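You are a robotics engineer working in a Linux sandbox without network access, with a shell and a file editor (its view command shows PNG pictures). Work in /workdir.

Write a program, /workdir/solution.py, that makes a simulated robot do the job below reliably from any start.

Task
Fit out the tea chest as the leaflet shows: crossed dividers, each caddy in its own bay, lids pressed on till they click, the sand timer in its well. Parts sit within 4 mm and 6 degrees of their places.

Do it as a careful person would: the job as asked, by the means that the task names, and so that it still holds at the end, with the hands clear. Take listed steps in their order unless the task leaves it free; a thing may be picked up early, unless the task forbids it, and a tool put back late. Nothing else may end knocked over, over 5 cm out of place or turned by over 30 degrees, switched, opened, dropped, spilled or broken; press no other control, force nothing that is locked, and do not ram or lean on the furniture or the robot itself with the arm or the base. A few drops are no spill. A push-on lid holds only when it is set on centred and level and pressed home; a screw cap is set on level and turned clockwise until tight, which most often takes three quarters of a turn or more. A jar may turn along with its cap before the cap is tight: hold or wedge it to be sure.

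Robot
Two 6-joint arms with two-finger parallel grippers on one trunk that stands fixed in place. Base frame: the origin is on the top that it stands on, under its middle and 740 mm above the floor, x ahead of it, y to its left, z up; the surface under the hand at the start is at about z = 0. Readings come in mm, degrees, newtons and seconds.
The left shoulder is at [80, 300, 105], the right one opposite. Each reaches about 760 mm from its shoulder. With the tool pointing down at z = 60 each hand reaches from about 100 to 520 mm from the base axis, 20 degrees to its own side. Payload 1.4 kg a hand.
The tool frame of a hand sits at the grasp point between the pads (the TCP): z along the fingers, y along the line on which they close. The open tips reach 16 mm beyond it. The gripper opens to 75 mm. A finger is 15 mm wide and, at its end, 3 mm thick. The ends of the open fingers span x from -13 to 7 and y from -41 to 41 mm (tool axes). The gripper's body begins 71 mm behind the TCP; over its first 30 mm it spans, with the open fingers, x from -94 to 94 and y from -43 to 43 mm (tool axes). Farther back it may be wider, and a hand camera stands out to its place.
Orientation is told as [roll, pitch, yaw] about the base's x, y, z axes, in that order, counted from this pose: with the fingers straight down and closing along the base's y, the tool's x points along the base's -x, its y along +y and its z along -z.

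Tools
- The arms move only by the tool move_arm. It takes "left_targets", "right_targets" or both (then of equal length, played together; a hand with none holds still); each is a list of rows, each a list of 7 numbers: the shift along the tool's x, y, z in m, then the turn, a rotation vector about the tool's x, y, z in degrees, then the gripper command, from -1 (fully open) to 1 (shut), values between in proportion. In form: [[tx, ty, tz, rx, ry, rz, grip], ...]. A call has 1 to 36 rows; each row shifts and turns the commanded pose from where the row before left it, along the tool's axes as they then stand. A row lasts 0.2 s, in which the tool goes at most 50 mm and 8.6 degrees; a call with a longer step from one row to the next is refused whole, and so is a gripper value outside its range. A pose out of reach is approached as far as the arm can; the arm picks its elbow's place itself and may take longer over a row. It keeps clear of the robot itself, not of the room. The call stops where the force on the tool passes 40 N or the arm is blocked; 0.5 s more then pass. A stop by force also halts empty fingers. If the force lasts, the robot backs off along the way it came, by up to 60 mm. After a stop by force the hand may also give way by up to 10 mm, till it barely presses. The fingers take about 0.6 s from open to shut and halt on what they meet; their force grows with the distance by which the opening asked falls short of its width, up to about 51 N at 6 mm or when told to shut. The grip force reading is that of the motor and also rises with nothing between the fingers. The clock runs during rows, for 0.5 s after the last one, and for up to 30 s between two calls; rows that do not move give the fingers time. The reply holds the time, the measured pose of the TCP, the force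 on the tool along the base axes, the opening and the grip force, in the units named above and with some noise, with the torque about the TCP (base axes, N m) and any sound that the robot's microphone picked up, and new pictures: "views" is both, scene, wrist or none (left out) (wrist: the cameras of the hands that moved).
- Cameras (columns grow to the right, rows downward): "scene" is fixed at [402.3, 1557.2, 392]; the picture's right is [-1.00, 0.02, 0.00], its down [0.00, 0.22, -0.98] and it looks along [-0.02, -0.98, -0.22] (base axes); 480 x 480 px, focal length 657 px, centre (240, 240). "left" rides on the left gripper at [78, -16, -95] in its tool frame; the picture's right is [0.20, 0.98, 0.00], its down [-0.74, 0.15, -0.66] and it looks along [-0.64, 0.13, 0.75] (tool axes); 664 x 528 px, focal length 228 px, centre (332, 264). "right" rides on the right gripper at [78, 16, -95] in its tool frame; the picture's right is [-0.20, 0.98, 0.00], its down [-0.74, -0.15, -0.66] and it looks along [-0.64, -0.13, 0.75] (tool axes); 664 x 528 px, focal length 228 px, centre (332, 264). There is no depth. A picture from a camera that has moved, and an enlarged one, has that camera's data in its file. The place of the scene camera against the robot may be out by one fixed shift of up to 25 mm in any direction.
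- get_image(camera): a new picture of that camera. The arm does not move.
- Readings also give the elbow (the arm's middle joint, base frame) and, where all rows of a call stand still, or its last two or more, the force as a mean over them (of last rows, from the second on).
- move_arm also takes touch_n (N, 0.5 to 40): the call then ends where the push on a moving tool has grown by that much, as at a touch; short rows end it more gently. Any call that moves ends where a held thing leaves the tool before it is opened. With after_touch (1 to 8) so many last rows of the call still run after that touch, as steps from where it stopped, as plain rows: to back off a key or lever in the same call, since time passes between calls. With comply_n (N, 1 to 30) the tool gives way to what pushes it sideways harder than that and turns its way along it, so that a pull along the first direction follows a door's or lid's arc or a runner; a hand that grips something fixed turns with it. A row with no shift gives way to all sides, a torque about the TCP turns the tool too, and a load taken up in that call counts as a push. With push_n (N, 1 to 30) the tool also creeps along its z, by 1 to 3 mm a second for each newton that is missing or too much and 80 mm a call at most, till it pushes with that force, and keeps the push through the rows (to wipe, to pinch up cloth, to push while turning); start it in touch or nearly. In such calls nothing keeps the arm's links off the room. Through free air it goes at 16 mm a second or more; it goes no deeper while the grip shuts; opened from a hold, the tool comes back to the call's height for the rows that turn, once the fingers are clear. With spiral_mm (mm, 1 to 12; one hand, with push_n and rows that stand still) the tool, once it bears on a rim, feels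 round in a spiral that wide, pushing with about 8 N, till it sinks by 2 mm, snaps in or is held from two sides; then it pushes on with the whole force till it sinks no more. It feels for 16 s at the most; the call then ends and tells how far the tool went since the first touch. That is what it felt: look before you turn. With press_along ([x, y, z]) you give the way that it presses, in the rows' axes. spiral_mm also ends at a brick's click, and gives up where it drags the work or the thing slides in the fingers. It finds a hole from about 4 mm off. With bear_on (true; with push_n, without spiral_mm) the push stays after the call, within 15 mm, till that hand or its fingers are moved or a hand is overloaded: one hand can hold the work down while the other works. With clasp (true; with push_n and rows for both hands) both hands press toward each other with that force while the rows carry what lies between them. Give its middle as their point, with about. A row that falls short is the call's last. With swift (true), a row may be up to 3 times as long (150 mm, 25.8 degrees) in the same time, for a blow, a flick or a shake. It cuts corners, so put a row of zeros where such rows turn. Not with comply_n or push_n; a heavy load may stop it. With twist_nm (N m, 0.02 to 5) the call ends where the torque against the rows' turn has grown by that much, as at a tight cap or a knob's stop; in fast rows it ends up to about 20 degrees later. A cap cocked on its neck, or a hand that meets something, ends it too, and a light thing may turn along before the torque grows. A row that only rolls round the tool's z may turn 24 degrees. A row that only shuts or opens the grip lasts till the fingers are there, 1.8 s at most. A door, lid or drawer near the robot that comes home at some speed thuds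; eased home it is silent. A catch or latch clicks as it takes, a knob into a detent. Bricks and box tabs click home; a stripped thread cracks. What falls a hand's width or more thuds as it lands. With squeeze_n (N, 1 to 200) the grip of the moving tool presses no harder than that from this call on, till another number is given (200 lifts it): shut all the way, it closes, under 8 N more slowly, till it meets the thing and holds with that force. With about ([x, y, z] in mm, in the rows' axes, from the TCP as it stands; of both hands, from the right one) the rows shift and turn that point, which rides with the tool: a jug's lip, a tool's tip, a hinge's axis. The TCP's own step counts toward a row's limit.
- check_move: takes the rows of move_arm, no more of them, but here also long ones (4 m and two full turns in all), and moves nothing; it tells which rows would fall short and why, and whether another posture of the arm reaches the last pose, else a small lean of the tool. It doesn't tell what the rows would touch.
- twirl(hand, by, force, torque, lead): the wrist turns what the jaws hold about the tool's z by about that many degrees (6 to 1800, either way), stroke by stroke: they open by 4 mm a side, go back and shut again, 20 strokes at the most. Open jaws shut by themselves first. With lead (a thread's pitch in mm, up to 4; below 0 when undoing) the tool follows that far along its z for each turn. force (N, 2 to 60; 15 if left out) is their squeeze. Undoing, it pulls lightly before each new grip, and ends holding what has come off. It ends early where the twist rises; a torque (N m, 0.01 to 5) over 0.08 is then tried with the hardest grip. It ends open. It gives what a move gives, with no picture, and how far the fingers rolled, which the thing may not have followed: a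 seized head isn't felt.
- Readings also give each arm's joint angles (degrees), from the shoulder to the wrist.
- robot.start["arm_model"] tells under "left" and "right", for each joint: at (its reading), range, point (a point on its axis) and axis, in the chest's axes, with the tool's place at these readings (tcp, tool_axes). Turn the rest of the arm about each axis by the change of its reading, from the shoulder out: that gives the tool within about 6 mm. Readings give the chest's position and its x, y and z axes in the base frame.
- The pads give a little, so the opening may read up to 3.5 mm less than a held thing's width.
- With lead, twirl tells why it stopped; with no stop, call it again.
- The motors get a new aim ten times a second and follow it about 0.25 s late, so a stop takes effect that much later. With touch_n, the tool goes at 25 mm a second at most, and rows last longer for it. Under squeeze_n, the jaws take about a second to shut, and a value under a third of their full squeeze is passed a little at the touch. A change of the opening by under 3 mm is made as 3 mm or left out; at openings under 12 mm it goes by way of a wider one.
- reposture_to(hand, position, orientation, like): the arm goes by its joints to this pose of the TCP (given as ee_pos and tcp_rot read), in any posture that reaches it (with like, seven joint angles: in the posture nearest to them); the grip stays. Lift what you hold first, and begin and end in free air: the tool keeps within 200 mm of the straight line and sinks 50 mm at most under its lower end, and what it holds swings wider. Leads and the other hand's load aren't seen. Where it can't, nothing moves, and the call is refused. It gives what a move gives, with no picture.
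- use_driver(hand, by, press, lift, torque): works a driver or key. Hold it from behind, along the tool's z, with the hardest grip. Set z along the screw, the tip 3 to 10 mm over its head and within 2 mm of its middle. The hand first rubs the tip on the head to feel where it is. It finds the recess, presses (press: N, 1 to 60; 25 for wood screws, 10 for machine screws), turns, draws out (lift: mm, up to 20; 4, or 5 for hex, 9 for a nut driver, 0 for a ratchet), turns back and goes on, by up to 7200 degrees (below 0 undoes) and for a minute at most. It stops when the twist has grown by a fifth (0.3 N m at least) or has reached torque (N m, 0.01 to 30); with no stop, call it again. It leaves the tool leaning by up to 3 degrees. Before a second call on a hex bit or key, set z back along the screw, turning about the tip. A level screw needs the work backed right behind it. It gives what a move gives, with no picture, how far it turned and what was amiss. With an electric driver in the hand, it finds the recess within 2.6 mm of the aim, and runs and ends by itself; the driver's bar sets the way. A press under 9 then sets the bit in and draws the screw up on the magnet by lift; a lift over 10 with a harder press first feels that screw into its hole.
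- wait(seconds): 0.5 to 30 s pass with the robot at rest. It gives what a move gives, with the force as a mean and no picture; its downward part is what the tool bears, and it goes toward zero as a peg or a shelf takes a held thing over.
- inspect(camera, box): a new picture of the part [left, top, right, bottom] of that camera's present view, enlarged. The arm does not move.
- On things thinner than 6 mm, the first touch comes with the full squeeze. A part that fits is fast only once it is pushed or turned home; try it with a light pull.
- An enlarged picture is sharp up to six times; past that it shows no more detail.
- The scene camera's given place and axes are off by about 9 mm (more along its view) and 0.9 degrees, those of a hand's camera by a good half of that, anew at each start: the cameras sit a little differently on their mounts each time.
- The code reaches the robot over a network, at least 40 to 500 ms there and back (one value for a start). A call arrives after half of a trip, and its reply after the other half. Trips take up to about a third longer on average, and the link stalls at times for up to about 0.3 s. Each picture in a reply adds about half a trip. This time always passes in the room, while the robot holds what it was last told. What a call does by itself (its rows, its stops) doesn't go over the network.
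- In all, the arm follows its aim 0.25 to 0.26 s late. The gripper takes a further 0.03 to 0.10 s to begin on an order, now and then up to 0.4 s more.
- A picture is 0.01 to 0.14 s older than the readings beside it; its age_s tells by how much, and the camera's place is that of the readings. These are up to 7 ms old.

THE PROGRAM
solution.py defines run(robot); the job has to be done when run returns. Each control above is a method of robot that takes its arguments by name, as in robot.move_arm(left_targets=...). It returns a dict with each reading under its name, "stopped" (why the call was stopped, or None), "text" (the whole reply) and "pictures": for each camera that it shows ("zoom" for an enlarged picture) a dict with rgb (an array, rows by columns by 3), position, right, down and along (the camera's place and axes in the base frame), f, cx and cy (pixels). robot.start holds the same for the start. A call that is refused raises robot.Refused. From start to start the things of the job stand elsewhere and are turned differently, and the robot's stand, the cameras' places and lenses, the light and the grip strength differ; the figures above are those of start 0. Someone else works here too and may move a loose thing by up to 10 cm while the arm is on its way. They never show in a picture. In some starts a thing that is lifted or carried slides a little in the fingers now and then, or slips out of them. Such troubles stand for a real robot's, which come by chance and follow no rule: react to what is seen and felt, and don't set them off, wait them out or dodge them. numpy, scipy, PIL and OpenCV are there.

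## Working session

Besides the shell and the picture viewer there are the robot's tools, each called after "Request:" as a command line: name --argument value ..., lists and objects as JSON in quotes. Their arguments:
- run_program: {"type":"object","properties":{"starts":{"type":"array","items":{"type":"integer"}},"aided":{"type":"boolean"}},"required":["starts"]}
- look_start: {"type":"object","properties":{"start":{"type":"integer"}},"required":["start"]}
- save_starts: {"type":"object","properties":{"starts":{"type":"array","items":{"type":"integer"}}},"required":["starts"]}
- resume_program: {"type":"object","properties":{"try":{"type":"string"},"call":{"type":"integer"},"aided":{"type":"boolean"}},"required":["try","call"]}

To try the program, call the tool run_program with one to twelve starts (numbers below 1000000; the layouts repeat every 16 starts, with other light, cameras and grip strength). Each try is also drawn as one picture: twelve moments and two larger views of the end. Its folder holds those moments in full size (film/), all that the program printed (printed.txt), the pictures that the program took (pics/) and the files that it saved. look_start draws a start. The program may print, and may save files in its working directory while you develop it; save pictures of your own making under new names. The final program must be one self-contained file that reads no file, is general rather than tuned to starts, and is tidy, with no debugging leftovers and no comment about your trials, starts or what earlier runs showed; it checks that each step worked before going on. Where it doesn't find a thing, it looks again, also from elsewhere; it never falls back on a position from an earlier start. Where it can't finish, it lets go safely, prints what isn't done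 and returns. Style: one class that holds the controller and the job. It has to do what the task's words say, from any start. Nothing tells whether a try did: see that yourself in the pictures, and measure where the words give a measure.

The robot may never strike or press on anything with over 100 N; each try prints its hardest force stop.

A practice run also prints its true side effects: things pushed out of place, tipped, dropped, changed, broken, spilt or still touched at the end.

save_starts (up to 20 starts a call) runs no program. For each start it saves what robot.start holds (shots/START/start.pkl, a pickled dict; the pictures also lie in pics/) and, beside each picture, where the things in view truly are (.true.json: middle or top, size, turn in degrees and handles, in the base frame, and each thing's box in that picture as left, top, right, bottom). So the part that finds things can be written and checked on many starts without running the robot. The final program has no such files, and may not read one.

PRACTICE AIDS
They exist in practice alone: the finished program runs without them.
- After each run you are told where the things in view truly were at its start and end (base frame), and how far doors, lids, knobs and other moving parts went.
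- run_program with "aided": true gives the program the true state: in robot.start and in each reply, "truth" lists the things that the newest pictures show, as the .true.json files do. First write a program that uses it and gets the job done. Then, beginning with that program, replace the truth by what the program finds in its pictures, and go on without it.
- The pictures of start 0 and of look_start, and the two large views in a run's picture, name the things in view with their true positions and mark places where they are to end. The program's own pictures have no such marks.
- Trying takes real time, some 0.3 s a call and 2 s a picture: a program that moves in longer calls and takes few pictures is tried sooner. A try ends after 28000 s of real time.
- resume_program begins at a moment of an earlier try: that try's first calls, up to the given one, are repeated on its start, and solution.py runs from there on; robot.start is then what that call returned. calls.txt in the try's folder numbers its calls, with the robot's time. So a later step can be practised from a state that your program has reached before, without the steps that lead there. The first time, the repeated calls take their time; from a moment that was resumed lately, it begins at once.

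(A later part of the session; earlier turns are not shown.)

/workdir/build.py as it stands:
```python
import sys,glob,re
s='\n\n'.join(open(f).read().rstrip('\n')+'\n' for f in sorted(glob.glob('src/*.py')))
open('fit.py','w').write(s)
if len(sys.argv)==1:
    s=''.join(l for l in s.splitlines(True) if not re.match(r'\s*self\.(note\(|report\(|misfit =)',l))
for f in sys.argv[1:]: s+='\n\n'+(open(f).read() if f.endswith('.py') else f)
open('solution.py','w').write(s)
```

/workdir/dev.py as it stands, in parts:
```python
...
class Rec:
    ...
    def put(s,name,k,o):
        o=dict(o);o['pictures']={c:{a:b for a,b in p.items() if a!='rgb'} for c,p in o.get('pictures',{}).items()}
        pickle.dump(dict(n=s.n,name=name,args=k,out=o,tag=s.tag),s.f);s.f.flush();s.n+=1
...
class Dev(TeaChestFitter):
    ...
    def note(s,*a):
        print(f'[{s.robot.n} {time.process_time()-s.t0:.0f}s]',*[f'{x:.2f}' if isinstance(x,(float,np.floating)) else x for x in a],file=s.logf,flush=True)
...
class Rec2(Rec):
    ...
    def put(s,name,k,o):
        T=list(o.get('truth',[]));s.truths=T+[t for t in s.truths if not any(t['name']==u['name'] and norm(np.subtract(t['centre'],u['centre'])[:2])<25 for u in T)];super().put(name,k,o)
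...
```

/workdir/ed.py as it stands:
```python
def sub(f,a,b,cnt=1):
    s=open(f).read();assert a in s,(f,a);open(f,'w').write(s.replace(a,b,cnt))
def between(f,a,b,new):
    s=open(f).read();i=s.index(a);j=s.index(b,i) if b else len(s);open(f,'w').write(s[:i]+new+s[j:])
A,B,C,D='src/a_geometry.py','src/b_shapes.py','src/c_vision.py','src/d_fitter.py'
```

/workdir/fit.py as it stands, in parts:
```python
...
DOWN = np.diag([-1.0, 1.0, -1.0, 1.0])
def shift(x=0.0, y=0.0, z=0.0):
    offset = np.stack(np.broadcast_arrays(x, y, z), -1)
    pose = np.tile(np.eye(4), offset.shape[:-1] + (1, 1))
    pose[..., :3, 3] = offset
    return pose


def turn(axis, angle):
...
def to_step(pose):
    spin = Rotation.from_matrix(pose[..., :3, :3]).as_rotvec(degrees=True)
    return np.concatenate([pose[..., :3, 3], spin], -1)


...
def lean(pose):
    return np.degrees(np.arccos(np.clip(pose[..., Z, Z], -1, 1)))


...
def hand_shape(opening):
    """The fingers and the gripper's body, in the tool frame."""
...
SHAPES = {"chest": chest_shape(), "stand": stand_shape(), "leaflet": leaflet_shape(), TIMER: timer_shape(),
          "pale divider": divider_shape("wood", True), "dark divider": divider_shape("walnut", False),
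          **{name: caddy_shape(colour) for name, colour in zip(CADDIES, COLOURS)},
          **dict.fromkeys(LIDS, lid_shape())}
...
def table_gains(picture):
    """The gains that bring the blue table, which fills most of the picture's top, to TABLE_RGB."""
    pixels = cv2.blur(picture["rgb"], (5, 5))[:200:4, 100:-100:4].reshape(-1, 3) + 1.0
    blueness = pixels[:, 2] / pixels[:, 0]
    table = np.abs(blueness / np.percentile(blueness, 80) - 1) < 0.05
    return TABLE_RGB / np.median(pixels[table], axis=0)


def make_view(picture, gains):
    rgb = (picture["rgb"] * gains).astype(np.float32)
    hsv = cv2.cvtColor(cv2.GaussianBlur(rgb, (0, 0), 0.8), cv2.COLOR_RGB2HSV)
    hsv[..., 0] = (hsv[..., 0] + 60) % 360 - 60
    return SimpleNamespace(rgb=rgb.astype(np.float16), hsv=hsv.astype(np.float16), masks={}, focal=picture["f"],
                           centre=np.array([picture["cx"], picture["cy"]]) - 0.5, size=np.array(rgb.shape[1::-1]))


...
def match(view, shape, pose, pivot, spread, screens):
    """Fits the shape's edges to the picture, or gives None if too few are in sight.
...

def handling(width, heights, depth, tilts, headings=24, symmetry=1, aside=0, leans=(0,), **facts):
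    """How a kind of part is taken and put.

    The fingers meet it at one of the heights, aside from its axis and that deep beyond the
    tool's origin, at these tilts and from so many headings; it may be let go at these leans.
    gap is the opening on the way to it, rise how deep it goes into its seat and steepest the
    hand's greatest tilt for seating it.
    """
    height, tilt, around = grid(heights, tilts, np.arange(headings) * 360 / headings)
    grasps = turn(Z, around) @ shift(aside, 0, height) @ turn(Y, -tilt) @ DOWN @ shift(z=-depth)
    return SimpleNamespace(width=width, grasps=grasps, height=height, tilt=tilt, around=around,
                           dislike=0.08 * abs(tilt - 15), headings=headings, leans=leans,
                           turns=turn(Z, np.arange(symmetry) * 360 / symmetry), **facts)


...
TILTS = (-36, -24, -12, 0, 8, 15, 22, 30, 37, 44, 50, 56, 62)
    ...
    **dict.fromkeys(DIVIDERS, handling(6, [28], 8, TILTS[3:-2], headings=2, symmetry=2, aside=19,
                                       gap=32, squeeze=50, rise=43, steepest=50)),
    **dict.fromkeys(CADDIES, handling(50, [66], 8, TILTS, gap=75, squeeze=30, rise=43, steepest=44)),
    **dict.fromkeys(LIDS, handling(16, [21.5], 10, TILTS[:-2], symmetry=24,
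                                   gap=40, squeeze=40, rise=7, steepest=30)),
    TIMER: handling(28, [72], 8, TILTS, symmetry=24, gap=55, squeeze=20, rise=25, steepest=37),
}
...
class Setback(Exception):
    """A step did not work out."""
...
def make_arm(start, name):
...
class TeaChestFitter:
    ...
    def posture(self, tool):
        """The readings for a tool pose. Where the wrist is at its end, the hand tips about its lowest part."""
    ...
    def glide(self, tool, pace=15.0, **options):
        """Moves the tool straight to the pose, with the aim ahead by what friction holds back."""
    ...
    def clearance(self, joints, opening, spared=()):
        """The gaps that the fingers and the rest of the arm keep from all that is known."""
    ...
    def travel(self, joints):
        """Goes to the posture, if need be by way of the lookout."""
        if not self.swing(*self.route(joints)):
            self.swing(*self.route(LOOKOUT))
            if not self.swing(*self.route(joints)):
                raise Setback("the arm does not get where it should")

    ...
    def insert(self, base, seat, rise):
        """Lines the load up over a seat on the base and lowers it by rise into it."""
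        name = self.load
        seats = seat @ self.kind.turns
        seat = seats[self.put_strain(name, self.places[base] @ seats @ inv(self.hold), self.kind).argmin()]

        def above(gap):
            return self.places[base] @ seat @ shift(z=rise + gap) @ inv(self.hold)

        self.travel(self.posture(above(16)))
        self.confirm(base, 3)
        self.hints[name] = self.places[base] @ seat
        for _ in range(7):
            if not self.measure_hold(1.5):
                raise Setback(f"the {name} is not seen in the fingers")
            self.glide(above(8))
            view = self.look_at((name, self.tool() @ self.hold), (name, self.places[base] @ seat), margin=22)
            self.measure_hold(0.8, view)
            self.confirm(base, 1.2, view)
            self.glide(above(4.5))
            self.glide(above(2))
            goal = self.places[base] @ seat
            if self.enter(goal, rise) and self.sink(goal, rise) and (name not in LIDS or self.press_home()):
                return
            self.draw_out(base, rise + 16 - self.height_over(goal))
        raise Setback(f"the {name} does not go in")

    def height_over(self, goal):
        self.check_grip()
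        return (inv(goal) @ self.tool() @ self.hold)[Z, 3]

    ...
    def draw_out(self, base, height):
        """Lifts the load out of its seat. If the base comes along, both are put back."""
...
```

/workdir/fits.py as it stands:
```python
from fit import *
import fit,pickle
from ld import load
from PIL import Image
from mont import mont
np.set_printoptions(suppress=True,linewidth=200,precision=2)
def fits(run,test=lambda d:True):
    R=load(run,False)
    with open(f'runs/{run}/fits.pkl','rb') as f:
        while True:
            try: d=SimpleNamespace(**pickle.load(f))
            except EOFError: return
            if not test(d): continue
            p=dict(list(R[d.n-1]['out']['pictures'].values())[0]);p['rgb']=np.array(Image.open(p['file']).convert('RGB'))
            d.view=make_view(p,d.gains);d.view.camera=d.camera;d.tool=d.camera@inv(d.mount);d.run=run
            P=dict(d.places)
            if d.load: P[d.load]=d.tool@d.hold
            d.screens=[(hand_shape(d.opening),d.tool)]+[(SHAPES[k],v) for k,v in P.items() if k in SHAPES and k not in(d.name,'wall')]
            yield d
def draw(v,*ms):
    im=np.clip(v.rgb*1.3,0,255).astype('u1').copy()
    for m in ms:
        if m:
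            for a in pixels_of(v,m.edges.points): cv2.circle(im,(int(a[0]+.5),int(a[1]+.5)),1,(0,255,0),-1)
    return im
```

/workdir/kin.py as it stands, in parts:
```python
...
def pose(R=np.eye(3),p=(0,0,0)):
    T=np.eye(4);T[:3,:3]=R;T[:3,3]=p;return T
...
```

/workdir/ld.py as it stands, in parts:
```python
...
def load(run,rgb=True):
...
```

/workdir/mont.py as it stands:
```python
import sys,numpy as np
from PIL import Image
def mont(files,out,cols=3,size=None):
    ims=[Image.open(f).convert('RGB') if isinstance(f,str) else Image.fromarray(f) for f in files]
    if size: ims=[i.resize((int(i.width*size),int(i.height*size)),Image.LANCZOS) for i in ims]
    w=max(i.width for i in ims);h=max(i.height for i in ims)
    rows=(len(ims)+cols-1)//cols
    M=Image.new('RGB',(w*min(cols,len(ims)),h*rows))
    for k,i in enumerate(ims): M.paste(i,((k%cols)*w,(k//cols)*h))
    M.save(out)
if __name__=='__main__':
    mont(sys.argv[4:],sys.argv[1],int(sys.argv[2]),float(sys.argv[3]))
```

```bash
cd /workdir && cd runs/039_start303/pics && python ../../../mont.py ../../../v/m.png 4 0.5 214_zoom.png 218_zoom.png 221_zoom.png 222_zoom.png 224_zoom.png 233_zoom.png 234_zoom.png 236_zoom.png 251_zoom.png 253_zoom.png 271_zoom.png 342_zoom.png; for n in 214 218 222 224 234 236 251 253 271 289 308 327 342; do cut -c1-140 ${n}_zoom.json; echo; done | grep .
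```

```text
{"position": [486.3, -123.6, 134.9], "right": [0.9132, 0.3806, 0.1457], "down": [0.0462, -0.4517, 0.8909], "along": [0.4049, -0.8069, -0.430
{"position": [487.3, -124.8, 143.6], "right": [0.9137, 0.3838, 0.1333], "down": [0.0582, -0.4482, 0.892], "along": [0.4022, -0.8073, -0.4318
{"position": [309.9, -161.3, 195.7], "right": [-0.8966, 0.4367, 0.0729], "down": [0.2258, 0.3095, 0.9237], "along": [0.3807, 0.8447, -0.3763
{"position": [311.5, -171.6, 152.4], "right": [-0.9146, 0.3829, 0.13], "down": [0.1317, -0.0221, 0.9911], "along": [0.3823, 0.9235, -0.0303]
{"position": [303.4, -184.4, 103.4], "right": [-0.9223, 0.3489, 0.1661], "down": [0.0382, -0.3455, 0.9377], "along": [0.3845, 0.8711, 0.3053
{"position": [302.0, -182.8, 80.7], "right": [-0.9246, 0.3391, 0.1739], "down": [0.007, -0.4409, 0.8975], "along": [0.3811, 0.831, 0.4053], 
{"position": [307.3, -175.5, 79.3], "right": [-0.9368, 0.3157, 0.1505], "down": [-0.011, -0.4569, 0.8895], "along": [0.3496, 0.8317, 0.4315]
{"position": [313.7, -174.1, 73.6], "right": [-0.9419, 0.3051, 0.1412], "down": [-0.0419, -0.523, 0.8513], "along": [0.3335, 0.7958, 0.5054]
{"position": [307.9, -172.4, 72.0], "right": [-0.9433, 0.298, 0.146], "down": [-0.0464, -0.554, 0.8313], "along": [0.3287, 0.7774, 0.5364], 
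{"position": [306.2, -171.0, 67.7], "right": [-0.946, 0.2756, 0.1709], "down": [-0.0138, -0.5608, 0.8279], "along": [0.3241, 0.7807, 0.5343]
{"position": [307.1, -172.2, 72.7], "right": [-0.9497, 0.2691, 0.1601], "down": [-0.0208, -0.5642, 0.8254], "along": [0.3124, 0.7806, 0.5413
{"position": [310.9, -169.9, 62.6], "right": [-0.942, 0.2895, 0.1699], "down": [-0.0321, -0.5818, 0.8127], "along": [0.3341, 0.7601, 0.5574]
{"position": [309.4, -168.9, 74.8], "right": [-0.9465, 0.2799, 0.1608], "down": [-0.0362, -0.5871, 0.8087], "along": [0.3207, 0.7595, 0.5659
```

View /workdir/v/m.png

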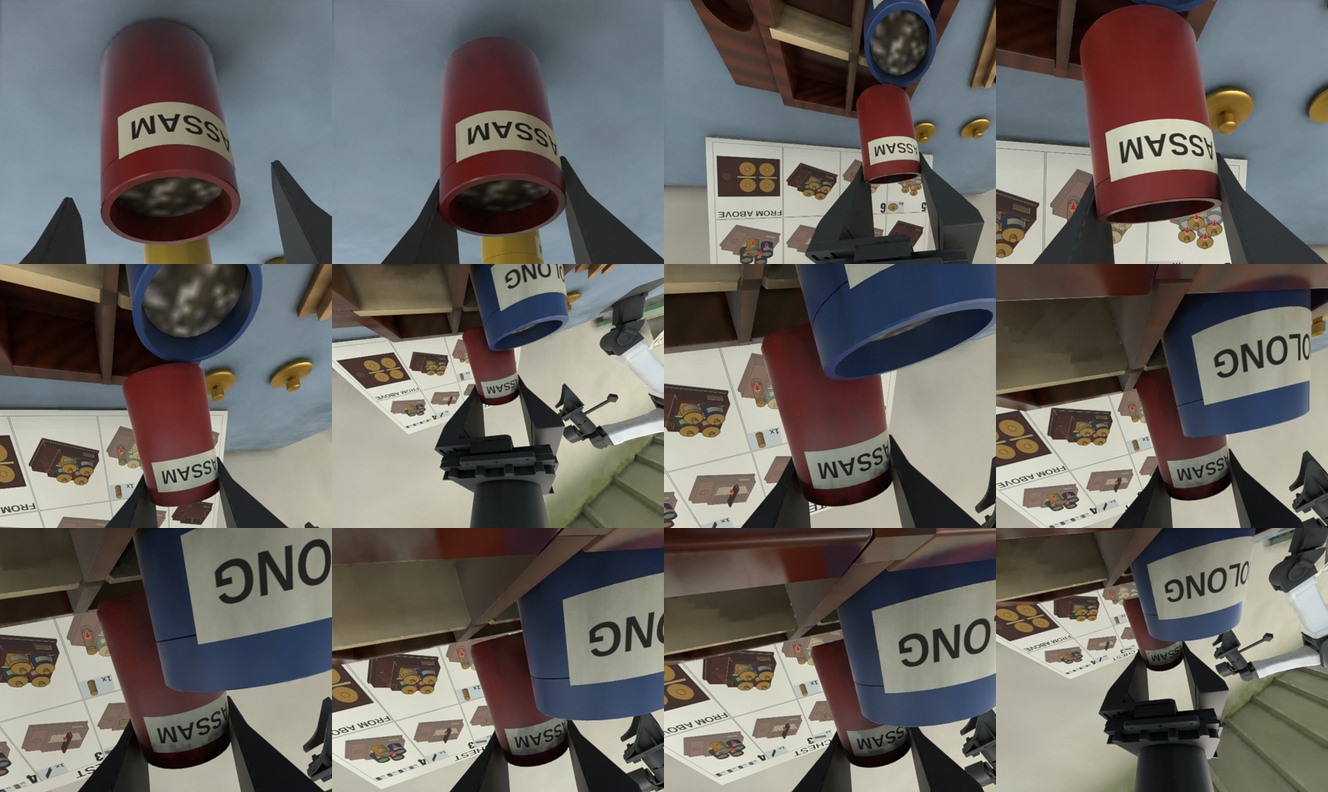

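```bash
cd /workdir && cat > t14.py <<'E'
from fit import *
import json,sys
from PIL import Image
np.set_printoptions(suppress=True,precision=2,linewidth=160)
def pic(run,n):
    j=json.load(open(f'runs/{run}/pics/{n}.json'));j['rgb']=np.array(Image.open(f'runs/{run}/pics/{n}.png').convert('RGB'));return j
if __name__=='__main__':
  run='039_start303'
  import glob
  g=table_gains(pic(run,sorted(glob.glob(f'runs/{run}/pics/*_right.png'))[1].split('/')[-1][:-4]))
  arm=make_arm({'chest position':[0,0,105],'right_ee_pos':[388,-219,130],'right_tcp_rot':[0,0,0]},'right')
  for n in (218,222,224,234,236,251,253,271,289,327):
    p=pic(run,f'{n}_zoom');v=make_view(p,g);C=np.eye(4);C[:3]=np.c_[p['right'],p['down'],p['along'],p['position']];v.camera=C
    tool=C@inv(arm.mount);R=[]
    for tilt in range(0,90,10):
      for sl in (0,7,14):
        P=tool@inv(shift(0,0,66+sl)@turn(Y,-tilt)@DOWN@shift(z=-8))
        f=match(v,SHAPES['red caddy'],P,tool@shift(z=8),4*np.array([1,.5,1,.5,2,.4]),[(hand_shape(50),tool)])
        if f: R.append(f)
    f=max(R,key=lambda f:f.quality);G=inv(f.pose)@tool@shift(z=8)
    print(n,round(f.quality,2),'grip point',G[:3,3],'tilt in hand',round(180-lean(G),1),'caddy lean',round(lean(f.pose),1),'hand',round(180-lean(tool),1),f.pose[:3,3])
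E
python t14.py; cat slides.py | head -30
```

```text
218 0.97 grip point [-5.45  1.27 73.56] tilt in hand 22.3 caddy lean 3.5 hand 24.3 [ 546.16 -232.13    7.81]
222 0.85 grip point [-7.41  1.   69.94] tilt in hand 41.4 caddy lean 14.4 hand 27.1 [357.3  -63.36  70.66]
224 0.9 grip point [-9.09  1.11 65.23] tilt in hand 66.3 caddy lean 18.7 hand 47.6 [359.29 -63.17  77.  ]
234 0.77 grip point [-9.65  1.29 62.67] tilt in hand 73.4 caddy lean 6.1 hand 67.3 [355.51 -65.75  73.56]
236 0.7 grip point [-9.78  1.12 62.68] tilt in hand 74.3 caddy lean 0.9 hand 73.5 [355.45 -63.03  64.72]
251 0.64 grip point [-10.19   1.15  61.27] tilt in hand 77.6 caddy lean 3.8 hand 75.0 [358.62 -57.66  68.04]
253 0.63 grip point [ 0.38 -2.38 68.69] tilt in hand 79.3 caddy lean 2.7 hand 79.7 [358.04 -66.62  65.08]
271 0.58 grip point [-4.62 -0.89 64.76] tilt in hand 78.1 caddy lean 5.6 hand 81.9 [356.95 -59.45  72.19]
289 0.74 grip point [-9.4   0.85 61.73] tilt in hand 81.0 caddy lean 2.3 hand 81.9 [354.03 -55.87  70.36]
327 0.52 grip point [ 2.51 -3.08 70.6 ] tilt in hand 82.8 caddy lean 2.0 hand 83.5 [353.28 -67.92  59.18]
from fits import *
import sys,glob
for run in sorted(glob.glob('runs/'+sys.argv[1]+'*')):
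    out=[]
    with open(f'{run}/fits.pkl','rb') as f:
        while True:
            try: d=SimpleNamespace(**pickle.load(f))
            except EOFError: break
            if d.name==d.load:
                s=to_step(inv(d.pivot)@d.out@inv(d.pose)@d.pivot)
                if norm(s[:3])>3.1 or norm(s[3:])>4 or d.quality<.7: out.append(f'\n   {d.n} {d.name} q{d.quality:.2f} {s.round(1)}')
    if out: print(run,*out[:6])
```

```bash
cd /workdir && cat > x9.py <<'E'
def run(robot):
    o=robot.get_image(camera='right')
    print({k:v for k,v in robot.start.items() if k.startswith('right')})
    for t in o['truth']:
        if t['name'] in('tea caddy','tea chest') and abs(t['centre'][1]+100)<60: print({k:v for k,v in t.items() if k in('name','centre','tilt','yaw','foot_top_z','axes','axis')})
E
cp x9.py solution.py
```

```text
(no output)
```

Request:
resume_program --try "039_start303" --call 188 --aided true

```text
start 303: the program ran to its end; ended at 295 s after 1 calls; force stops 0; side effects: caddy red is still touched; caddy red does not stay where it was left; picture: runs/041_start303/film.png
truly, at the start (base frame, mm): tea chest middle [373.0, -133.0, 26.0], turned -45.0 degrees; pale divider middle [166.0, -13.0, 30.0], turned 74.0 degrees; dark divider middle [216.0, -27.0, 30.0], turned 74.0 degrees; tea caddy middle [533.0, -222.0, 37.0], turned -176.0 degrees; tea caddy middle [330.0, -275.0, 37.0], turned 5.0 degrees; tea caddy middle [435.0, -304.0, 37.0], turned -117.0 degrees; tea caddy middle [597.0, -350.0, 37.0], turned 97.0 degrees; sand timer middle [722.0, -389.0, 39.0], turned -122.0 degrees; caddy lid middle [186.0, -203.0, 14.0], turned 31.0 degrees; caddy lid middle [245.0, 107.0, 14.0], turned -83.0 degrees; caddy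 lid middle [337.0, 61.0, 14.0], turned -168.0 degrees; caddy lid middle [11.0, 123.0, 14.0], turned 51.0 degrees; leaflet middle [558.0, 88.0, 133.0], turned -41.0 degrees; divider stand middle [191.0, -20.0, 10.0], turned -16.0 degrees
truly, at the end (base frame, mm): tea chest middle [373.0, -133.0, 26.0], turned -45.0 degrees; pale divider middle [357.0, -117.0, 30.0], turned -45.0 degrees; dark divider middle [357.0, -117.0, 30.0], turned 45.0 degrees; tea caddy middle [351.0, -76.0, 114.0], turned -41.0 degrees; tea caddy middle [330.0, -275.0, 37.0], turned 5.0 degrees; tea caddy middle [317.0, -116.0, 46.0], turned -44.0 degrees; tea caddy middle [597.0, -350.0, 37.0], turned 97.0 degrees; sand timer middle [722.0, -389.0, 39.0], turned -122.0 degrees; caddy lid middle [186.0, -203.0, 14.0], turned 31.0 degrees; caddy lid middle [245.0, 107.0, 14.0], turned -83.0 degrees; caddy lid middle [337.0, 61.0, 14.0], turned -168.0 degrees; caddy lid middle [11.0, 123.0, 14.0], turned 51.0 degrees; divider stand middle [191.0, -20.0, 10.0], turned -16.0 degrees; leaflet middle [558.0, 88.0, 133.0], turned -41.0 degrees
{'right_ee_pos': [353.8, -62.2, 149.2], 'right_tcp_rot': [-1.2, -26.9, 75.0], 'right_wrist_force': [0.1, 2.8, 8.2], 'right_ft_torque': [-0.15, 0.29, -0.09], 'right_opening': 48.7, 'right_grasp_force': 29.1, 'right_joint angles': [36.0, 10.4, 0.0, 88.5, 58.7, 74.4, -35.7], 'right_elbow': [115.0, -259.9, 365.1], "right joints allow a turn about the tool's z of": [160.0, -80.0]}
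{'name': 'tea chest', 'centre': [373.0, -133.0, 26.0], 'yaw': -45.0, 'tilt': 0, 'foot_top_z': [0.0, 52.0]}
{'name': 'tea caddy', 'centre': [351.0, -76.0, 114.0], 'yaw': -41.0, 'tilt': 16, 'foot_top_z': [70.0, 159.0]}
{'name': 'tea caddy', 'centre': [317.0, -116.0, 46.0], 'yaw': -44.0, 'tilt': 0, 'foot_top_z': [9.0, 83.0]}
```

Request:
resume_program --try "039_start303" --call 191 --aided true

```text
start 303: the program ran to its end; ended at 298 s after 1 calls; force stops 0; side effects: caddy red is still touched; picture: runs/042_start303/film.png
truly, at the start (base frame, mm): tea chest middle [373.0, -133.0, 26.0], turned -45.0 degrees; pale divider middle [166.0, -13.0, 30.0], turned 74.0 degrees; dark divider middle [216.0, -27.0, 30.0], turned 74.0 degrees; tea caddy middle [533.0, -222.0, 37.0], turned -176.0 degrees; tea caddy middle [330.0, -275.0, 37.0], turned 5.0 degrees; tea caddy middle [435.0, -304.0, 37.0], turned -117.0 degrees; tea caddy middle [597.0, -350.0, 37.0], turned 97.0 degrees; sand timer middle [722.0, -389.0, 39.0], turned -122.0 degrees; caddy lid middle [186.0, -203.0, 14.0], turned 31.0 degrees; caddy lid middle [245.0, 107.0, 14.0], turned -83.0 degrees; caddy lid middle [337.0, 61.0, 14.0], turned -168.0 degrees; caddy lid middle [11.0, 123.0, 14.0], turned 51.0 degrees; leaflet middle [558.0, 88.0, 133.0], turned -41.0 degrees; divider stand middle [191.0, -20.0, 10.0], turned -16.0 degrees
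truly, at the end (base frame, mm): tea chest middle [373.0, -133.0, 26.0], turned -45.0 degrees; pale divider middle [357.0, -117.0, 30.0], turned -45.0 degrees; dark divider middle [357.0, -117.0, 30.0], turned 45.0 degrees; tea caddy middle [353.0, -74.0, 112.0], turned -39.0 degrees; tea caddy middle [330.0, -275.0, 37.0], turned 5.0 degrees; tea caddy middle [317.0, -117.0, 46.0], turned -44.0 degrees; tea caddy middle [597.0, -350.0, 37.0], turned 97.0 degrees; sand timer middle [722.0, -389.0, 39.0], turned -122.0 degrees; caddy lid middle [186.0, -203.0, 14.0], turned 31.0 degrees; caddy lid middle [245.0, 107.0, 14.0], turned -83.0 degrees; caddy lid middle [337.0, 61.0, 14.0], turned -168.0 degrees; caddy lid middle [11.0, 123.0, 14.0], turned 51.0 degrees; divider stand middle [191.0, -20.0, 10.0], turned -16.0 degrees; leaflet middle [558.0, 88.0, 133.0], turned -41.0 degrees
{'right_ee_pos': [355.7, -62.2, 146.6], 'right_tcp_rot': [-1.6, -47.5, 76.4], 'right_wrist_force': [-0.2, 5.2, 9.0], 'right_ft_torque': [-0.1, 0.37, -0.19], 'right_opening': 48.7, 'right_grasp_force': 29.5, 'right_joint angles': [28.9, -2.0, 0.0, 110.0, 34.4, 58.4, -35.8], 'right_elbow': [70.0, -294.9, 369.1], "right joints allow a turn about the tool's z of": [160.0, -80.0]}
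{'name': 'tea chest', 'centre': [373.0, -133.0, 26.0], 'yaw': -45.0, 'tilt': 0, 'foot_top_z': [0.0, 52.0]}
{'name': 'tea caddy', 'centre': [353.0, -74.0, 112.0], 'yaw': -39.0, 'tilt': 22, 'foot_top_z': [65.0, 158.0]}
{'name': 'tea caddy', 'centre': [317.0, -117.0, 46.0], 'yaw': -44.0, 'tilt': 1, 'foot_top_z': [8.0, 84.0]}
```

```bash
cd /workdir && python - <<'E'
from ed import *
sub(D,'''def handling(width, heights, depth, tilts, headings=24, symmetry=1, aside=0, leans=(0,), **facts):
    """How a kind of part is taken and put.

    The fingers meet it at one of the heights, aside from its axis and that deep beyond the
    tool's origin, at these tilts and from so many headings; it may be let go at these leans.
    gap is the opening on the way to it, rise how deep it goes into its seat and steepest the
    hand's greatest tilt for seating it.
    """''','''def handling(width, heights, depth, tilts, headings=24, symmetry=1, aside=0,
             leans=(0, -15, 15, -90, 90), **facts):
    """How a kind of part is taken and put.

    The fingers meet it at one of the heights, aside from its axis and that deep beyond the
    tool's origin, at these tilts and from so many headings; it may be let go at these leans.
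    gap is the opening on the way to it and steepest the hand's greatest tilt for seating it.
    rise is how deep it goes into its seat; by hover above that, it is clear of its neighbours.
    """''')
sub(D,"gap=32, squeeze=50, rise=43, steepest=50)),","gap=32, squeeze=50, rise=43, hover=30, steepest=50)),")
sub(D,"handling(50, [66], 8, TILTS, gap=75, squeeze=30, rise=43, steepest=44)),","handling(50, [66], 8, TILTS,\n                                      gap=75, squeeze=30, rise=43, hover=40, steepest=44)),")
sub(D,"gap=40, squeeze=40, rise=7, steepest=30)),","gap=40, squeeze=40, rise=7, hover=18, steepest=30)),")
sub(D,"gap=55, squeeze=20, rise=25, steepest=37),","gap=55, squeeze=20, rise=25, hover=30, steepest=37),")
sub(D,'''        name = self.load
        seats = seat @ self.kind.turns''','''        name, hover = self.load, self.kind.hover
        seats = seat @ self.kind.turns''')
sub(D,"self.travel(self.posture(above(16)))","self.travel(self.posture(above(hover)))")
sub(D,'''            self.glide(above(8))
''','''            if self.clearance(self.posture(above(-rise)), self.kind.width, [name])[1] < 0:
                raise Setback(f"the {name} has slid too far in the fingers")
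            self.note('hover', name, to_step(inv(self.places[base] @ seat) @ self.tool() @ self.hold), self.clearance(self.posture(above(-rise)), self.kind.width, [name])[1])
            self.glide(above(hover - 3))
            self.glide(above(8))
''')
sub(D,"self.draw_out(base, rise + 16 - self.height_over(goal))","self.draw_out(base, rise + hover - self.height_over(goal))")
E
python build.py dev.py
```

```text
(no output)
```

Request:
run_program --starts '[220,221,222,223,226,227]' --aided true

```text
start 220: the program ran to its end; ended at 841 s after 516 calls; force stops 0; side effects: none; picture: runs/043_start220/film.png
truly, at the start (base frame, mm): tea chest middle [365.0, -134.0, 26.0], turned 87.0 degrees; pale divider middle [236.0, 44.0, 30.0], turned 41.0 degrees; dark divider middle [270.0, 6.0, 30.0], turned 41.0 degrees; tea caddy middle [514.0, -248.0, 37.0], turned -13.0 degrees; tea caddy middle [586.0, -436.0, 37.0], turned -115.0 degrees; tea caddy middle [342.0, -433.0, 37.0], turned 99.0 degrees; tea caddy middle [629.0, -267.0, 37.0], turned 57.0 degrees; sand timer middle [468.0, -360.0, 39.0], turned -147.0 degrees; caddy lid middle [285.0, 145.0, 14.0], turned 140.0 degrees; caddy lid middle [86.0, 102.0, 14.0], turned -69.0 degrees; caddy lid middle [-14.0, 141.0, 14.0], turned -2.0 degrees; caddy lid middle [32.0, -149.0, 14.0], turned 36.0 degrees; divider stand middle [253.0, 25.0, 10.0], turned -49.0 degrees; leaflet middle [638.0, -36.0, 133.0], turned -47.0 degrees
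truly, at the end (base frame, mm): tea chest middle [365.0, -134.0, 26.0], turned 87.0 degrees; pale divider middle [364.0, -157.0, 31.0], turned 87.0 degrees; dark divider middle [364.0, -157.0, 31.0], turned -2.0 degrees; tea caddy middle [334.0, -185.0, 46.0], turned 87.0 degrees; tea caddy middle [336.0, -125.0, 46.0], turned 86.0 degrees; tea caddy middle [392.0, -189.0, 46.0], turned 88.0 degrees; tea caddy middle [396.0, -127.0, 46.0], turned 88.0 degrees; sand timer middle [368.0, -67.0, 48.0], turned -111.0 degrees; caddy lid middle [336.0, -125.0, 90.0], turned 103.0 degrees; caddy lid middle [392.0, -189.0, 90.0], turned -154.0 degrees; caddy lid middle [396.0, -127.0, 90.0], turned -115.0 degrees; caddy lid middle [334.0, -185.0, 90.0], turned 21.0 degrees; divider stand middle [253.0, 25.0, 10.0], turned -49.0 degrees

start 221: the program ran to its end; ended at 679 s after 471 calls; force stops 0; side effects: none; picture: runs/043_start221/film.png
truly, at the start (base frame, mm): tea chest middle [350.0, -206.0, 26.0], turned 178.0 degrees; pale divider middle [315.0, -5.0, 30.0], turned 4.0 degrees; dark divider middle [318.0, -56.0, 30.0], turned 4.0 degrees; tea caddy middle [214.0, -494.0, 37.0], turned 49.0 degrees; tea caddy middle [339.0, -488.0, 37.0], turned 75.0 degrees; tea caddy middle [300.0, -344.0, 37.0], turned 172.0 degrees; tea caddy middle [545.0, -589.0, 37.0], turned 6.0 degrees; sand timer middle [428.0, -416.0, 39.0], turned -26.0 degrees; caddy lid middle [220.0, 159.0, 14.0], turned -90.0 degrees; caddy lid middle [327.0, 169.0, 14.0], turned 3.0 degrees; caddy lid middle [494.0, -68.0, 14.0], turned -147.0 degrees; caddy lid middle [170.0, -40.0, 14.0], turned -148.0 degrees; leaflet middle [660.0, -312.0, 133.0], turned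 -93.0 degrees; divider stand middle [316.0, -30.0, 10.0], turned -86.0 degrees
truly, at the end (base frame, mm): tea chest middle [350.0, -206.0, 26.0], turned 178.0 degrees; pale divider middle [372.0, -207.0, 31.0], turned -2.0 degrees; dark divider middle [372.0, -206.0, 31.0], turned 88.0 degrees; tea caddy middle [399.0, -237.0, 46.0], turned 178.0 degrees; tea caddy middle [342.0, -235.0, 46.0], turned 178.0 degrees; tea caddy middle [404.0, -179.0, 46.0], turned 177.0 degrees; tea caddy middle [345.0, -177.0, 46.0], turned 179.0 degrees; sand timer middle [283.0, -204.0, 48.0], turned 20.0 degrees; caddy lid middle [404.0, -179.0, 90.0], turned -134.0 degrees; caddy lid middle [345.0, -177.0, 90.0], turned -29.0 degrees; caddy lid middle [342.0, -235.0, 90.0], turned -161.0 degrees; caddy lid middle [399.0, -237.0, 90.0], turned 158.0 degrees; divider stand middle [316.0, -30.0, 10.0], turned -86.0 degrees

start 222: the program ran to its end; ended at 826 s after 551 calls; force stops 0; side effects: none; picture: runs/043_start222/film.png
truly, at the start (base frame, mm): tea chest middle [298.0, 200.0, 26.0], turned -42.0 degrees; pale divider middle [565.0, 281.0, 30.0], turned -53.0 degrees; dark divider middle [523.0, 250.0, 30.0], turned -53.0 degrees; tea caddy middle [162.0, -193.0, 37.0], turned -131.0 degrees; tea caddy middle [97.0, 69.0, 37.0], turned 137.0 degrees; tea caddy middle [363.0, 26.0, 37.0], turned 120.0 degrees; tea caddy middle [166.0, -36.0, 37.0], turned 32.0 degrees; sand timer middle [333.0, -48.0, 39.0], turned -172.0 degrees; caddy lid middle [756.0, 216.0, 14.0], turned 35.0 degrees; caddy lid middle [659.0, 454.0, 14.0], turned 60.0 degrees; caddy lid middle [536.0, 409.0, 14.0], turned -156.0 degrees; caddy lid middle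 [386.0, 364.0, 14.0], turned -85.0 degrees; divider stand middle [544.0, 265.0, 10.0], turned -143.0 degrees; leaflet middle [601.0, -19.0, 133.0], turned -130.0 degrees
truly, at the end (base frame, mm): tea chest middle [298.0, 200.0, 26.0], turned -42.0 degrees; pale divider middle [281.0, 214.0, 31.0], turned -42.0 degrees; dark divider middle [282.0, 214.0, 31.0], turned 48.0 degrees; tea caddy middle [281.0, 256.0, 46.0], turned -41.0 degrees; tea caddy middle [321.0, 216.0, 46.0], turned -41.0 degrees; tea caddy middle [241.0, 210.0, 46.0], turned -42.0 degrees; tea caddy middle [284.0, 174.0, 46.0], turned -42.0 degrees; sand timer middle [349.0, 155.0, 48.0], turned -149.0 degrees; caddy lid middle [241.0, 210.0, 90.0], turned 19.0 degrees; caddy lid middle [284.0, 174.0, 90.0], turned 7.0 degrees; caddy lid middle [321.0, 216.0, 90.0], turned 180.0 degrees; caddy lid middle [281.0, 256.0, 90.0], turned -109.0 degrees; divider stand middle [544.0, 266.0, 10.0], turned -143.0 degrees

start 223: the program ran to its end; ended at 591 s after 282 calls; force stops 0; side effects: none; picture: runs/043_start223/film.png
truly, at the start (base frame, mm): tea chest middle [373.0, -133.0, 26.0], turned -45.0 degrees; pale divider middle [166.0, -13.0, 30.0], turned 74.0 degrees; dark divider middle [216.0, -27.0, 30.0], turned 74.0 degrees; tea caddy middle [533.0, -222.0, 37.0], turned -176.0 degrees; tea caddy middle [330.0, -275.0, 37.0], turned 5.0 degrees; tea caddy middle [435.0, -304.0, 37.0], turned -117.0 degrees; tea caddy middle [597.0, -350.0, 37.0], turned 97.0 degrees; sand timer middle [722.0, -389.0, 39.0], turned -122.0 degrees; caddy lid middle [186.0, -203.0, 14.0], turned 31.0 degrees; caddy lid middle [245.0, 107.0, 14.0], turned -83.0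 degrees; caddy lid middle [337.0, 61.0, 14.0], turned -168.0 degrees; caddy lid middle [11.0, 123.0, 14.0], turned 51.0 degrees; leaflet middle [558.0, 88.0, 133.0], turned -41.0 degrees; divider stand middle [191.0, -20.0, 10.0], turned -16.0 degrees
truly, at the end (base frame, mm): tea chest middle [373.0, -133.0, 26.0], turned -45.0 degrees; pale divider middle [357.0, -117.0, 31.0], turned -45.0 degrees; dark divider middle [194.0, -9.0, 23.0], turned 73.0 degrees; tea caddy middle [533.0, -222.0, 37.0], turned -176.0 degrees; tea caddy middle [330.0, -275.0, 37.0], turned 5.0 degrees; tea caddy middle [435.0, -304.0, 37.0], turned -117.0 degrees; tea caddy middle [597.0, -350.0, 37.0], turned 97.0 degrees; sand timer middle [722.0, -389.0, 39.0], turned -122.0 degrees; caddy lid middle [186.0, -203.0, 14.0], turned 31.0 degrees; caddy lid middle [245.0, 107.0, 14.0], turned -83.0 degrees; caddy lid middle [337.0, 61.0, 14.0], turned -168.0 degrees; caddy lid middle [11.0, 123.0, 14.0], turned 51.0 degrees; divider stand middle [191.0, -20.0, 10.0], turned -15.0 degrees; leaflet middle [558.0, 88.0, 133.0], turned -41.0 degrees
Stopped: not found: dark divider.
Not done: the dark divider is not fitted.
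Not done: the red caddy is not fitted.
Not done: the green caddy is not fitted.
Not done: the blue caddy is not fitted.
Not done: the yellow caddy is not fitted.
Not done: the lid 1 is not fitted.
Not done: the lid 2 is not fitted.
Not done: the lid 3 is not fitted.
Not done: the lid 4 is not fitted.
Not done: the sand timer is not fitted.

start 226: the program ran to its end; ended at 878 s after 600 calls; force stops 0; side effects: none; picture: runs/043_start226/film.png
truly, at the start (base frame, mm): tea chest middle [384.0, 153.0, 26.0], turned 18.0 degrees; pale divider middle [510.0, 378.0, 30.0], turned -70.0 degrees; dark divider middle [461.0, 361.0, 30.0], turned -70.0 degrees; tea caddy middle [146.0, 263.0, 37.0], turned 138.0 degrees; tea caddy middle [276.0, -57.0, 37.0], turned 78.0 degrees; tea caddy middle [214.0, 80.0, 37.0], turned 104.0 degrees; tea caddy middle [103.0, -118.0, 37.0], turned -171.0 degrees; sand timer middle [197.0, 196.0, 39.0], turned -73.0 degrees; caddy lid middle [783.0, 395.0, 14.0], turned 69.0 degrees; caddy lid middle [768.0, 506.0, 14.0], turned 175.0 degrees; caddy lid middle [568.0, 237.0, 14.0], turned -130.0 degrees; caddy lid middle [643.0, 538.0, 14.0], turned 165.0 degrees; divider stand middle [485.0, 370.0, 10.0], turned -160.0 degrees; leaflet middle [548.0, -22.0, 133.0], turned -140.0 degrees
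truly, at the end (base frame, mm): tea chest middle [384.0, 153.0, 26.0], turned 18.0 degrees; pale divider middle [363.0, 147.0, 31.0], turned 18.0 degrees; dark divider middle [363.0, 147.0, 31.0], turned -72.0 degrees; tea caddy middle [328.0, 166.0, 46.0], turned 18.0 degrees; tea caddy middle [382.0, 184.0, 46.0], turned 16.0 degrees; tea caddy middle [346.0, 109.0, 46.0], turned 17.0 degrees; tea caddy middle [399.0, 126.0, 46.0], turned 17.0 degrees; sand timer middle [450.0, 174.0, 48.0], turned -78.0 degrees; caddy lid middle [346.0, 109.0, 90.0], turned -3.0 degrees; caddy lid middle [399.0, 126.0, 90.0], turned 139.0 degrees; caddy lid middle [328.0, 166.0, 90.0], turned -152.0 degrees; caddy lid middle [382.0, 184.0, 90.0], turned 123.0 degrees; divider stand middle [487.0, 370.0, 10.0], turned -160.0 degrees

start 227: the program ran to its end; ended at 1033 s after 552 calls; force stops 0; side effects: none; picture: runs/043_start227/film.png
truly, at the start (base frame, mm): tea chest middle [389.0, -246.0, 26.0], turned 74.0 degrees; pale divider middle [400.0, -24.0, 30.0], turned 29.0 degrees; dark divider middle [425.0, -69.0, 30.0], turned 29.0 degrees; tea caddy middle [509.0, -650.0, 37.0], turned -153.0 degrees; tea caddy middle [224.0, -337.0, 37.0], turned -111.0 degrees; tea caddy middle [448.0, -568.0, 37.0], turned -155.0 degrees; sand timer middle [362.0, -445.0, 39.0], turned -25.0 degrees; caddy lid middle [155.0, 15.0, 14.0], turned 93.0 degrees; caddy lid middle [531.0, 1.0, 14.0], turned 128.0 degrees; caddy lid middle [209.0, 140.0, 14.0], turned -143.0 degrees; caddy lid middle [470.0, 183.0, 14.0], turned -44.0 degrees; leaflet middle [647.0, -279.0, 133.0], turned -91.0 degrees; divider stand middle [412.0, -46.0, 10.0], turned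 -61.0 degrees
truly, at the end (base frame, mm): tea chest middle [390.0, -247.0, 26.0], turned 74.0 degrees; pale divider middle [383.0, -268.0, 31.0], turned 74.0 degrees; dark divider middle [383.0, -268.0, 31.0], turned -16.0 degrees; tea caddy middle [345.0, -289.0, 46.0], turned 75.0 degrees; tea caddy middle [365.0, -231.0, 46.0], turned 74.0 degrees; tea caddy middle [404.0, -306.0, 46.0], turned 77.0 degrees; tea caddy middle [419.0, -247.0, 46.0], turned 74.0 degrees; sand timer middle [407.0, -182.0, 48.0], turned 30.0 degrees; caddy lid middle [345.0, -289.0, 90.0], turned 19.0 degrees; caddy lid middle [404.0, -306.0, 90.0], turned 101.0 degrees; caddy lid middle [365.0, -231.0, 90.0], turned 160.0 degrees; caddy lid middle [419.0, -247.0, 90.0], turned -58.0 degrees; divider stand middle [412.0, -46.0, 10.0], turned -61.0 degrees; leaflet middle [647.0, -279.0, 133.0], turned -91.0 degrees
```

```bash
cd /workdir && ./fl 043; ./lg 043 hover 110 | awk '{$1="";$2="";$3="";print}' | head -80
```

```text
== runs/043_start220
[231] rest 0 [ 380 -420 ] 10.21
[247] Missing('the green caddy')
[517] END 11 840.80
== runs/043_start221
[209] Missing('the blue caddy')
[472] END 11 678.80
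== runs/043_start222
[218] Missing('the green caddy')
[399] rest 0 [440 380] 4.34
[468] rest 0 [480 380] 5.45
[552] END 11 826.30
== runs/043_start223
[128] REPLY stopped in row 5 (right hand): the held thing left the tool; the commanded pose is n
[129] Missing('the dark divider')
[276] REPLY None {'right hand out of reach, approached as far as the arm can': "row 25 (row 25: 
[283] END 1 591.00
== runs/043_start226
[376] rest 0 [580 500 ] 8.01
[447] rest 0 [360 320 ] 7.83
[517] rest 0 [540 240 ] 6.84
[601] END 11 877.60
== runs/043_start227
[254] rest 0 [ 359 -540 ] 9.67
[446] rest 0 [259 20 ] 4.26
[447] REPLY stopped in row 4 (right hand): the held thing left the tool; the commanded pose is n
[448] Missing('the lid 4')
[468] rest 0 [259 20 ] 4.22
[553] END 11 1032.50
  
   pale divider [-3.34 2.33 72.39 0.4 1.04 -0.46] 40.00
   dark divider [ 0.84 -0.7 70.26 -0.08 -2.38 0.22] 40.00
   blue caddy [ 1.07 2.09 81.62 0.87 0.06 0.9 ] 40.00
   red caddy [-2.72 1.83 84.82 0.67 0.78 -0.64] 40.00
   yellow caddy [-4.39 1.68 79.84 0.84 0.87 -0.86] 26.38
   green caddy [-4.22 1.43 83.1 0.58 0.55 -0.96] 40.00
   lid 2 [-4.12 1.11 24.44 0.09 1.5 0.41] 40.00
   lid 3 [-1.77 -1.81 24.48 -0.49 0.97 0.48] 40.00
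   lid 1 [-0.16 2.44 26.47 0.17 0.68 -0.46] 40.00
   lid 4 [-2.85 1.15 23.27 0.8 -1.17 0.92] 40.00
   sand timer [-3.93 2.36 53.09 0.26 1.43 1.1 ] 40.00
  
   pale divider [ 1.7 -1.17 71.61 -0.78 -3.25 -0.66] 40.00
   dark divider [-1.28 1.7 74.02 0.56 1.05 -0.58] 40.00
   green caddy [ 1.82 4.01 84.27 0.62 -0.4 -0.89] 40.00
   red caddy [ 1.61 3.11 82.58 0.56 -0.9 -0.76] 40.00
   yellow caddy [-0.43 1.84 84.28 0.21 0.37 0.46] 40.00
   blue caddy [ 1.54 -0.69 83.24 -0.1 -0.7 0.39] 40.00
   lid 2 [ 0.54 1.17 24.92 -0.1 0.12 0.09] 40.00
   lid 1 [-2.28 -0.62 26.28 -0.1 0.47 -0.39] 40.00
   lid 4 [-3.8 1.05 24.71 -0.28 0.93 -0.87] 40.00
   lid 3 [-4.61 -0.98 23.46 -0.13 0.9 -0.81] 40.00
   sand timer [-1.14 -4.65 55.2 -0.73 0.51 -0.34] 40.00
  
   pale divider [-2.52 -1.35 72.48 -0.6 0.76 -0.58] 39.74
   dark divider [-1.94 2.52 74.06 0.28 1.13 -0.48] 40.00
   yellow caddy [-1.3 0.72 84.24 0.35 0.78 0.48] 40.00
   blue caddy [-0.73 -0.66 83.12 -0.17 -0.35 0.02] 40.00
   red caddy [-3.08 -3.18 81.94 -0.45 0.99 -0.3 ] 25.26
   green caddy [-0.18 -3.73 81.66 -0.79 0.28 -0.94] 40.00
   lid 2 [-1.63 -1. 24.92 -0.52 0.69 -0.17] 40.00
   lid 1 [-1.47 2.83 25.13 0.04 0.52 0.51] 38.92
   lid 4 [-2.56 -2.51 24.25 -0.13 0.71 -0.23] 40.00
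   lid 3 [-2.88 1.03 25.12 -0.03 0.56 0.09] 28.83
   sand timer [-2.86 1.14 54.49 0.48 0.79 0.07] 40.00
  
   pale divider [-2.33 -1.38 70.75 -0.78 0.96 0.68] 40.00
  
   pale divider [-2.16 -0.36 73.49 -0.16 1.52 -0.83] 29.67
   dark divider [ 16.99 -2.96 58.24 -1.25 -25.95 -0.78] 33.58
   green caddy [-3.14 5.43 82.9 0.93 0.49 0.33] 40.00
   yellow caddy [ 0.97 -4.95 85.56 -1.34 0.14 0.16] 40.00
   blue caddy [ 1.68 -1.68 84.7 -0.64 -1.46 0.48] 40.00
   red caddy [ 1.61 -1.34 82.38 -0.8 -1.36 0.3 ] 40.00
   lid 1 [-2.06 3.37 23.03 0.29 0.8 0.57] 40.00
   lid 2 [-4.48 -2.36 24.47 -0.42 1.13 -0.66] 40.00
   lid 4 [-0.81 1.13 24.55 0.04 0.87 0.4 ] 40.00
   lid 3 [-6.62 -2.05 22.78 -0.13 1.03 -0.31] 40.00
   sand timer [-2.17 0.84 56.11 0.14 1.19 0.79] 40.00
  
   pale divider [-3.06 1.23 72.7 0.61 0.7 -0.6 ] 40.00
   dark divider [-3.55 -0.32 71.74 0.23 0.77 0.42] 40.00
   yellow caddy [ 4.02 -2.37 87.08 -3.32 -3.12 0.01] 40.00
   green caddy [-1.54 2.66 83.87 -0.07 -0.25 -0.08] 40.00
   blue caddy [ 3.73 2.11 82.84 0.57 -0.15 0.66] 40.00
   red caddy [-1.14 1.52 77.71 -0.01 0.88 0.43] 40.00
   lid 1 [-3.5 -0.85 23.06 0.19 0.44 0.45] 40.00
   lid 2 [-3.85 -1.68 23.34 0.15 0.94 -0.41] 40.00
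   lid 3 [-4.31 -0.53 24.96 -0.17 1.18 -0.32] 40.00
   lid 4 [-1.61 2.35 25.1 0.06 0.65 -0.35] 40.00
   sand timer [-1.39 -1.45 52.8 0.22 0.58 -0.38] 40.00
```

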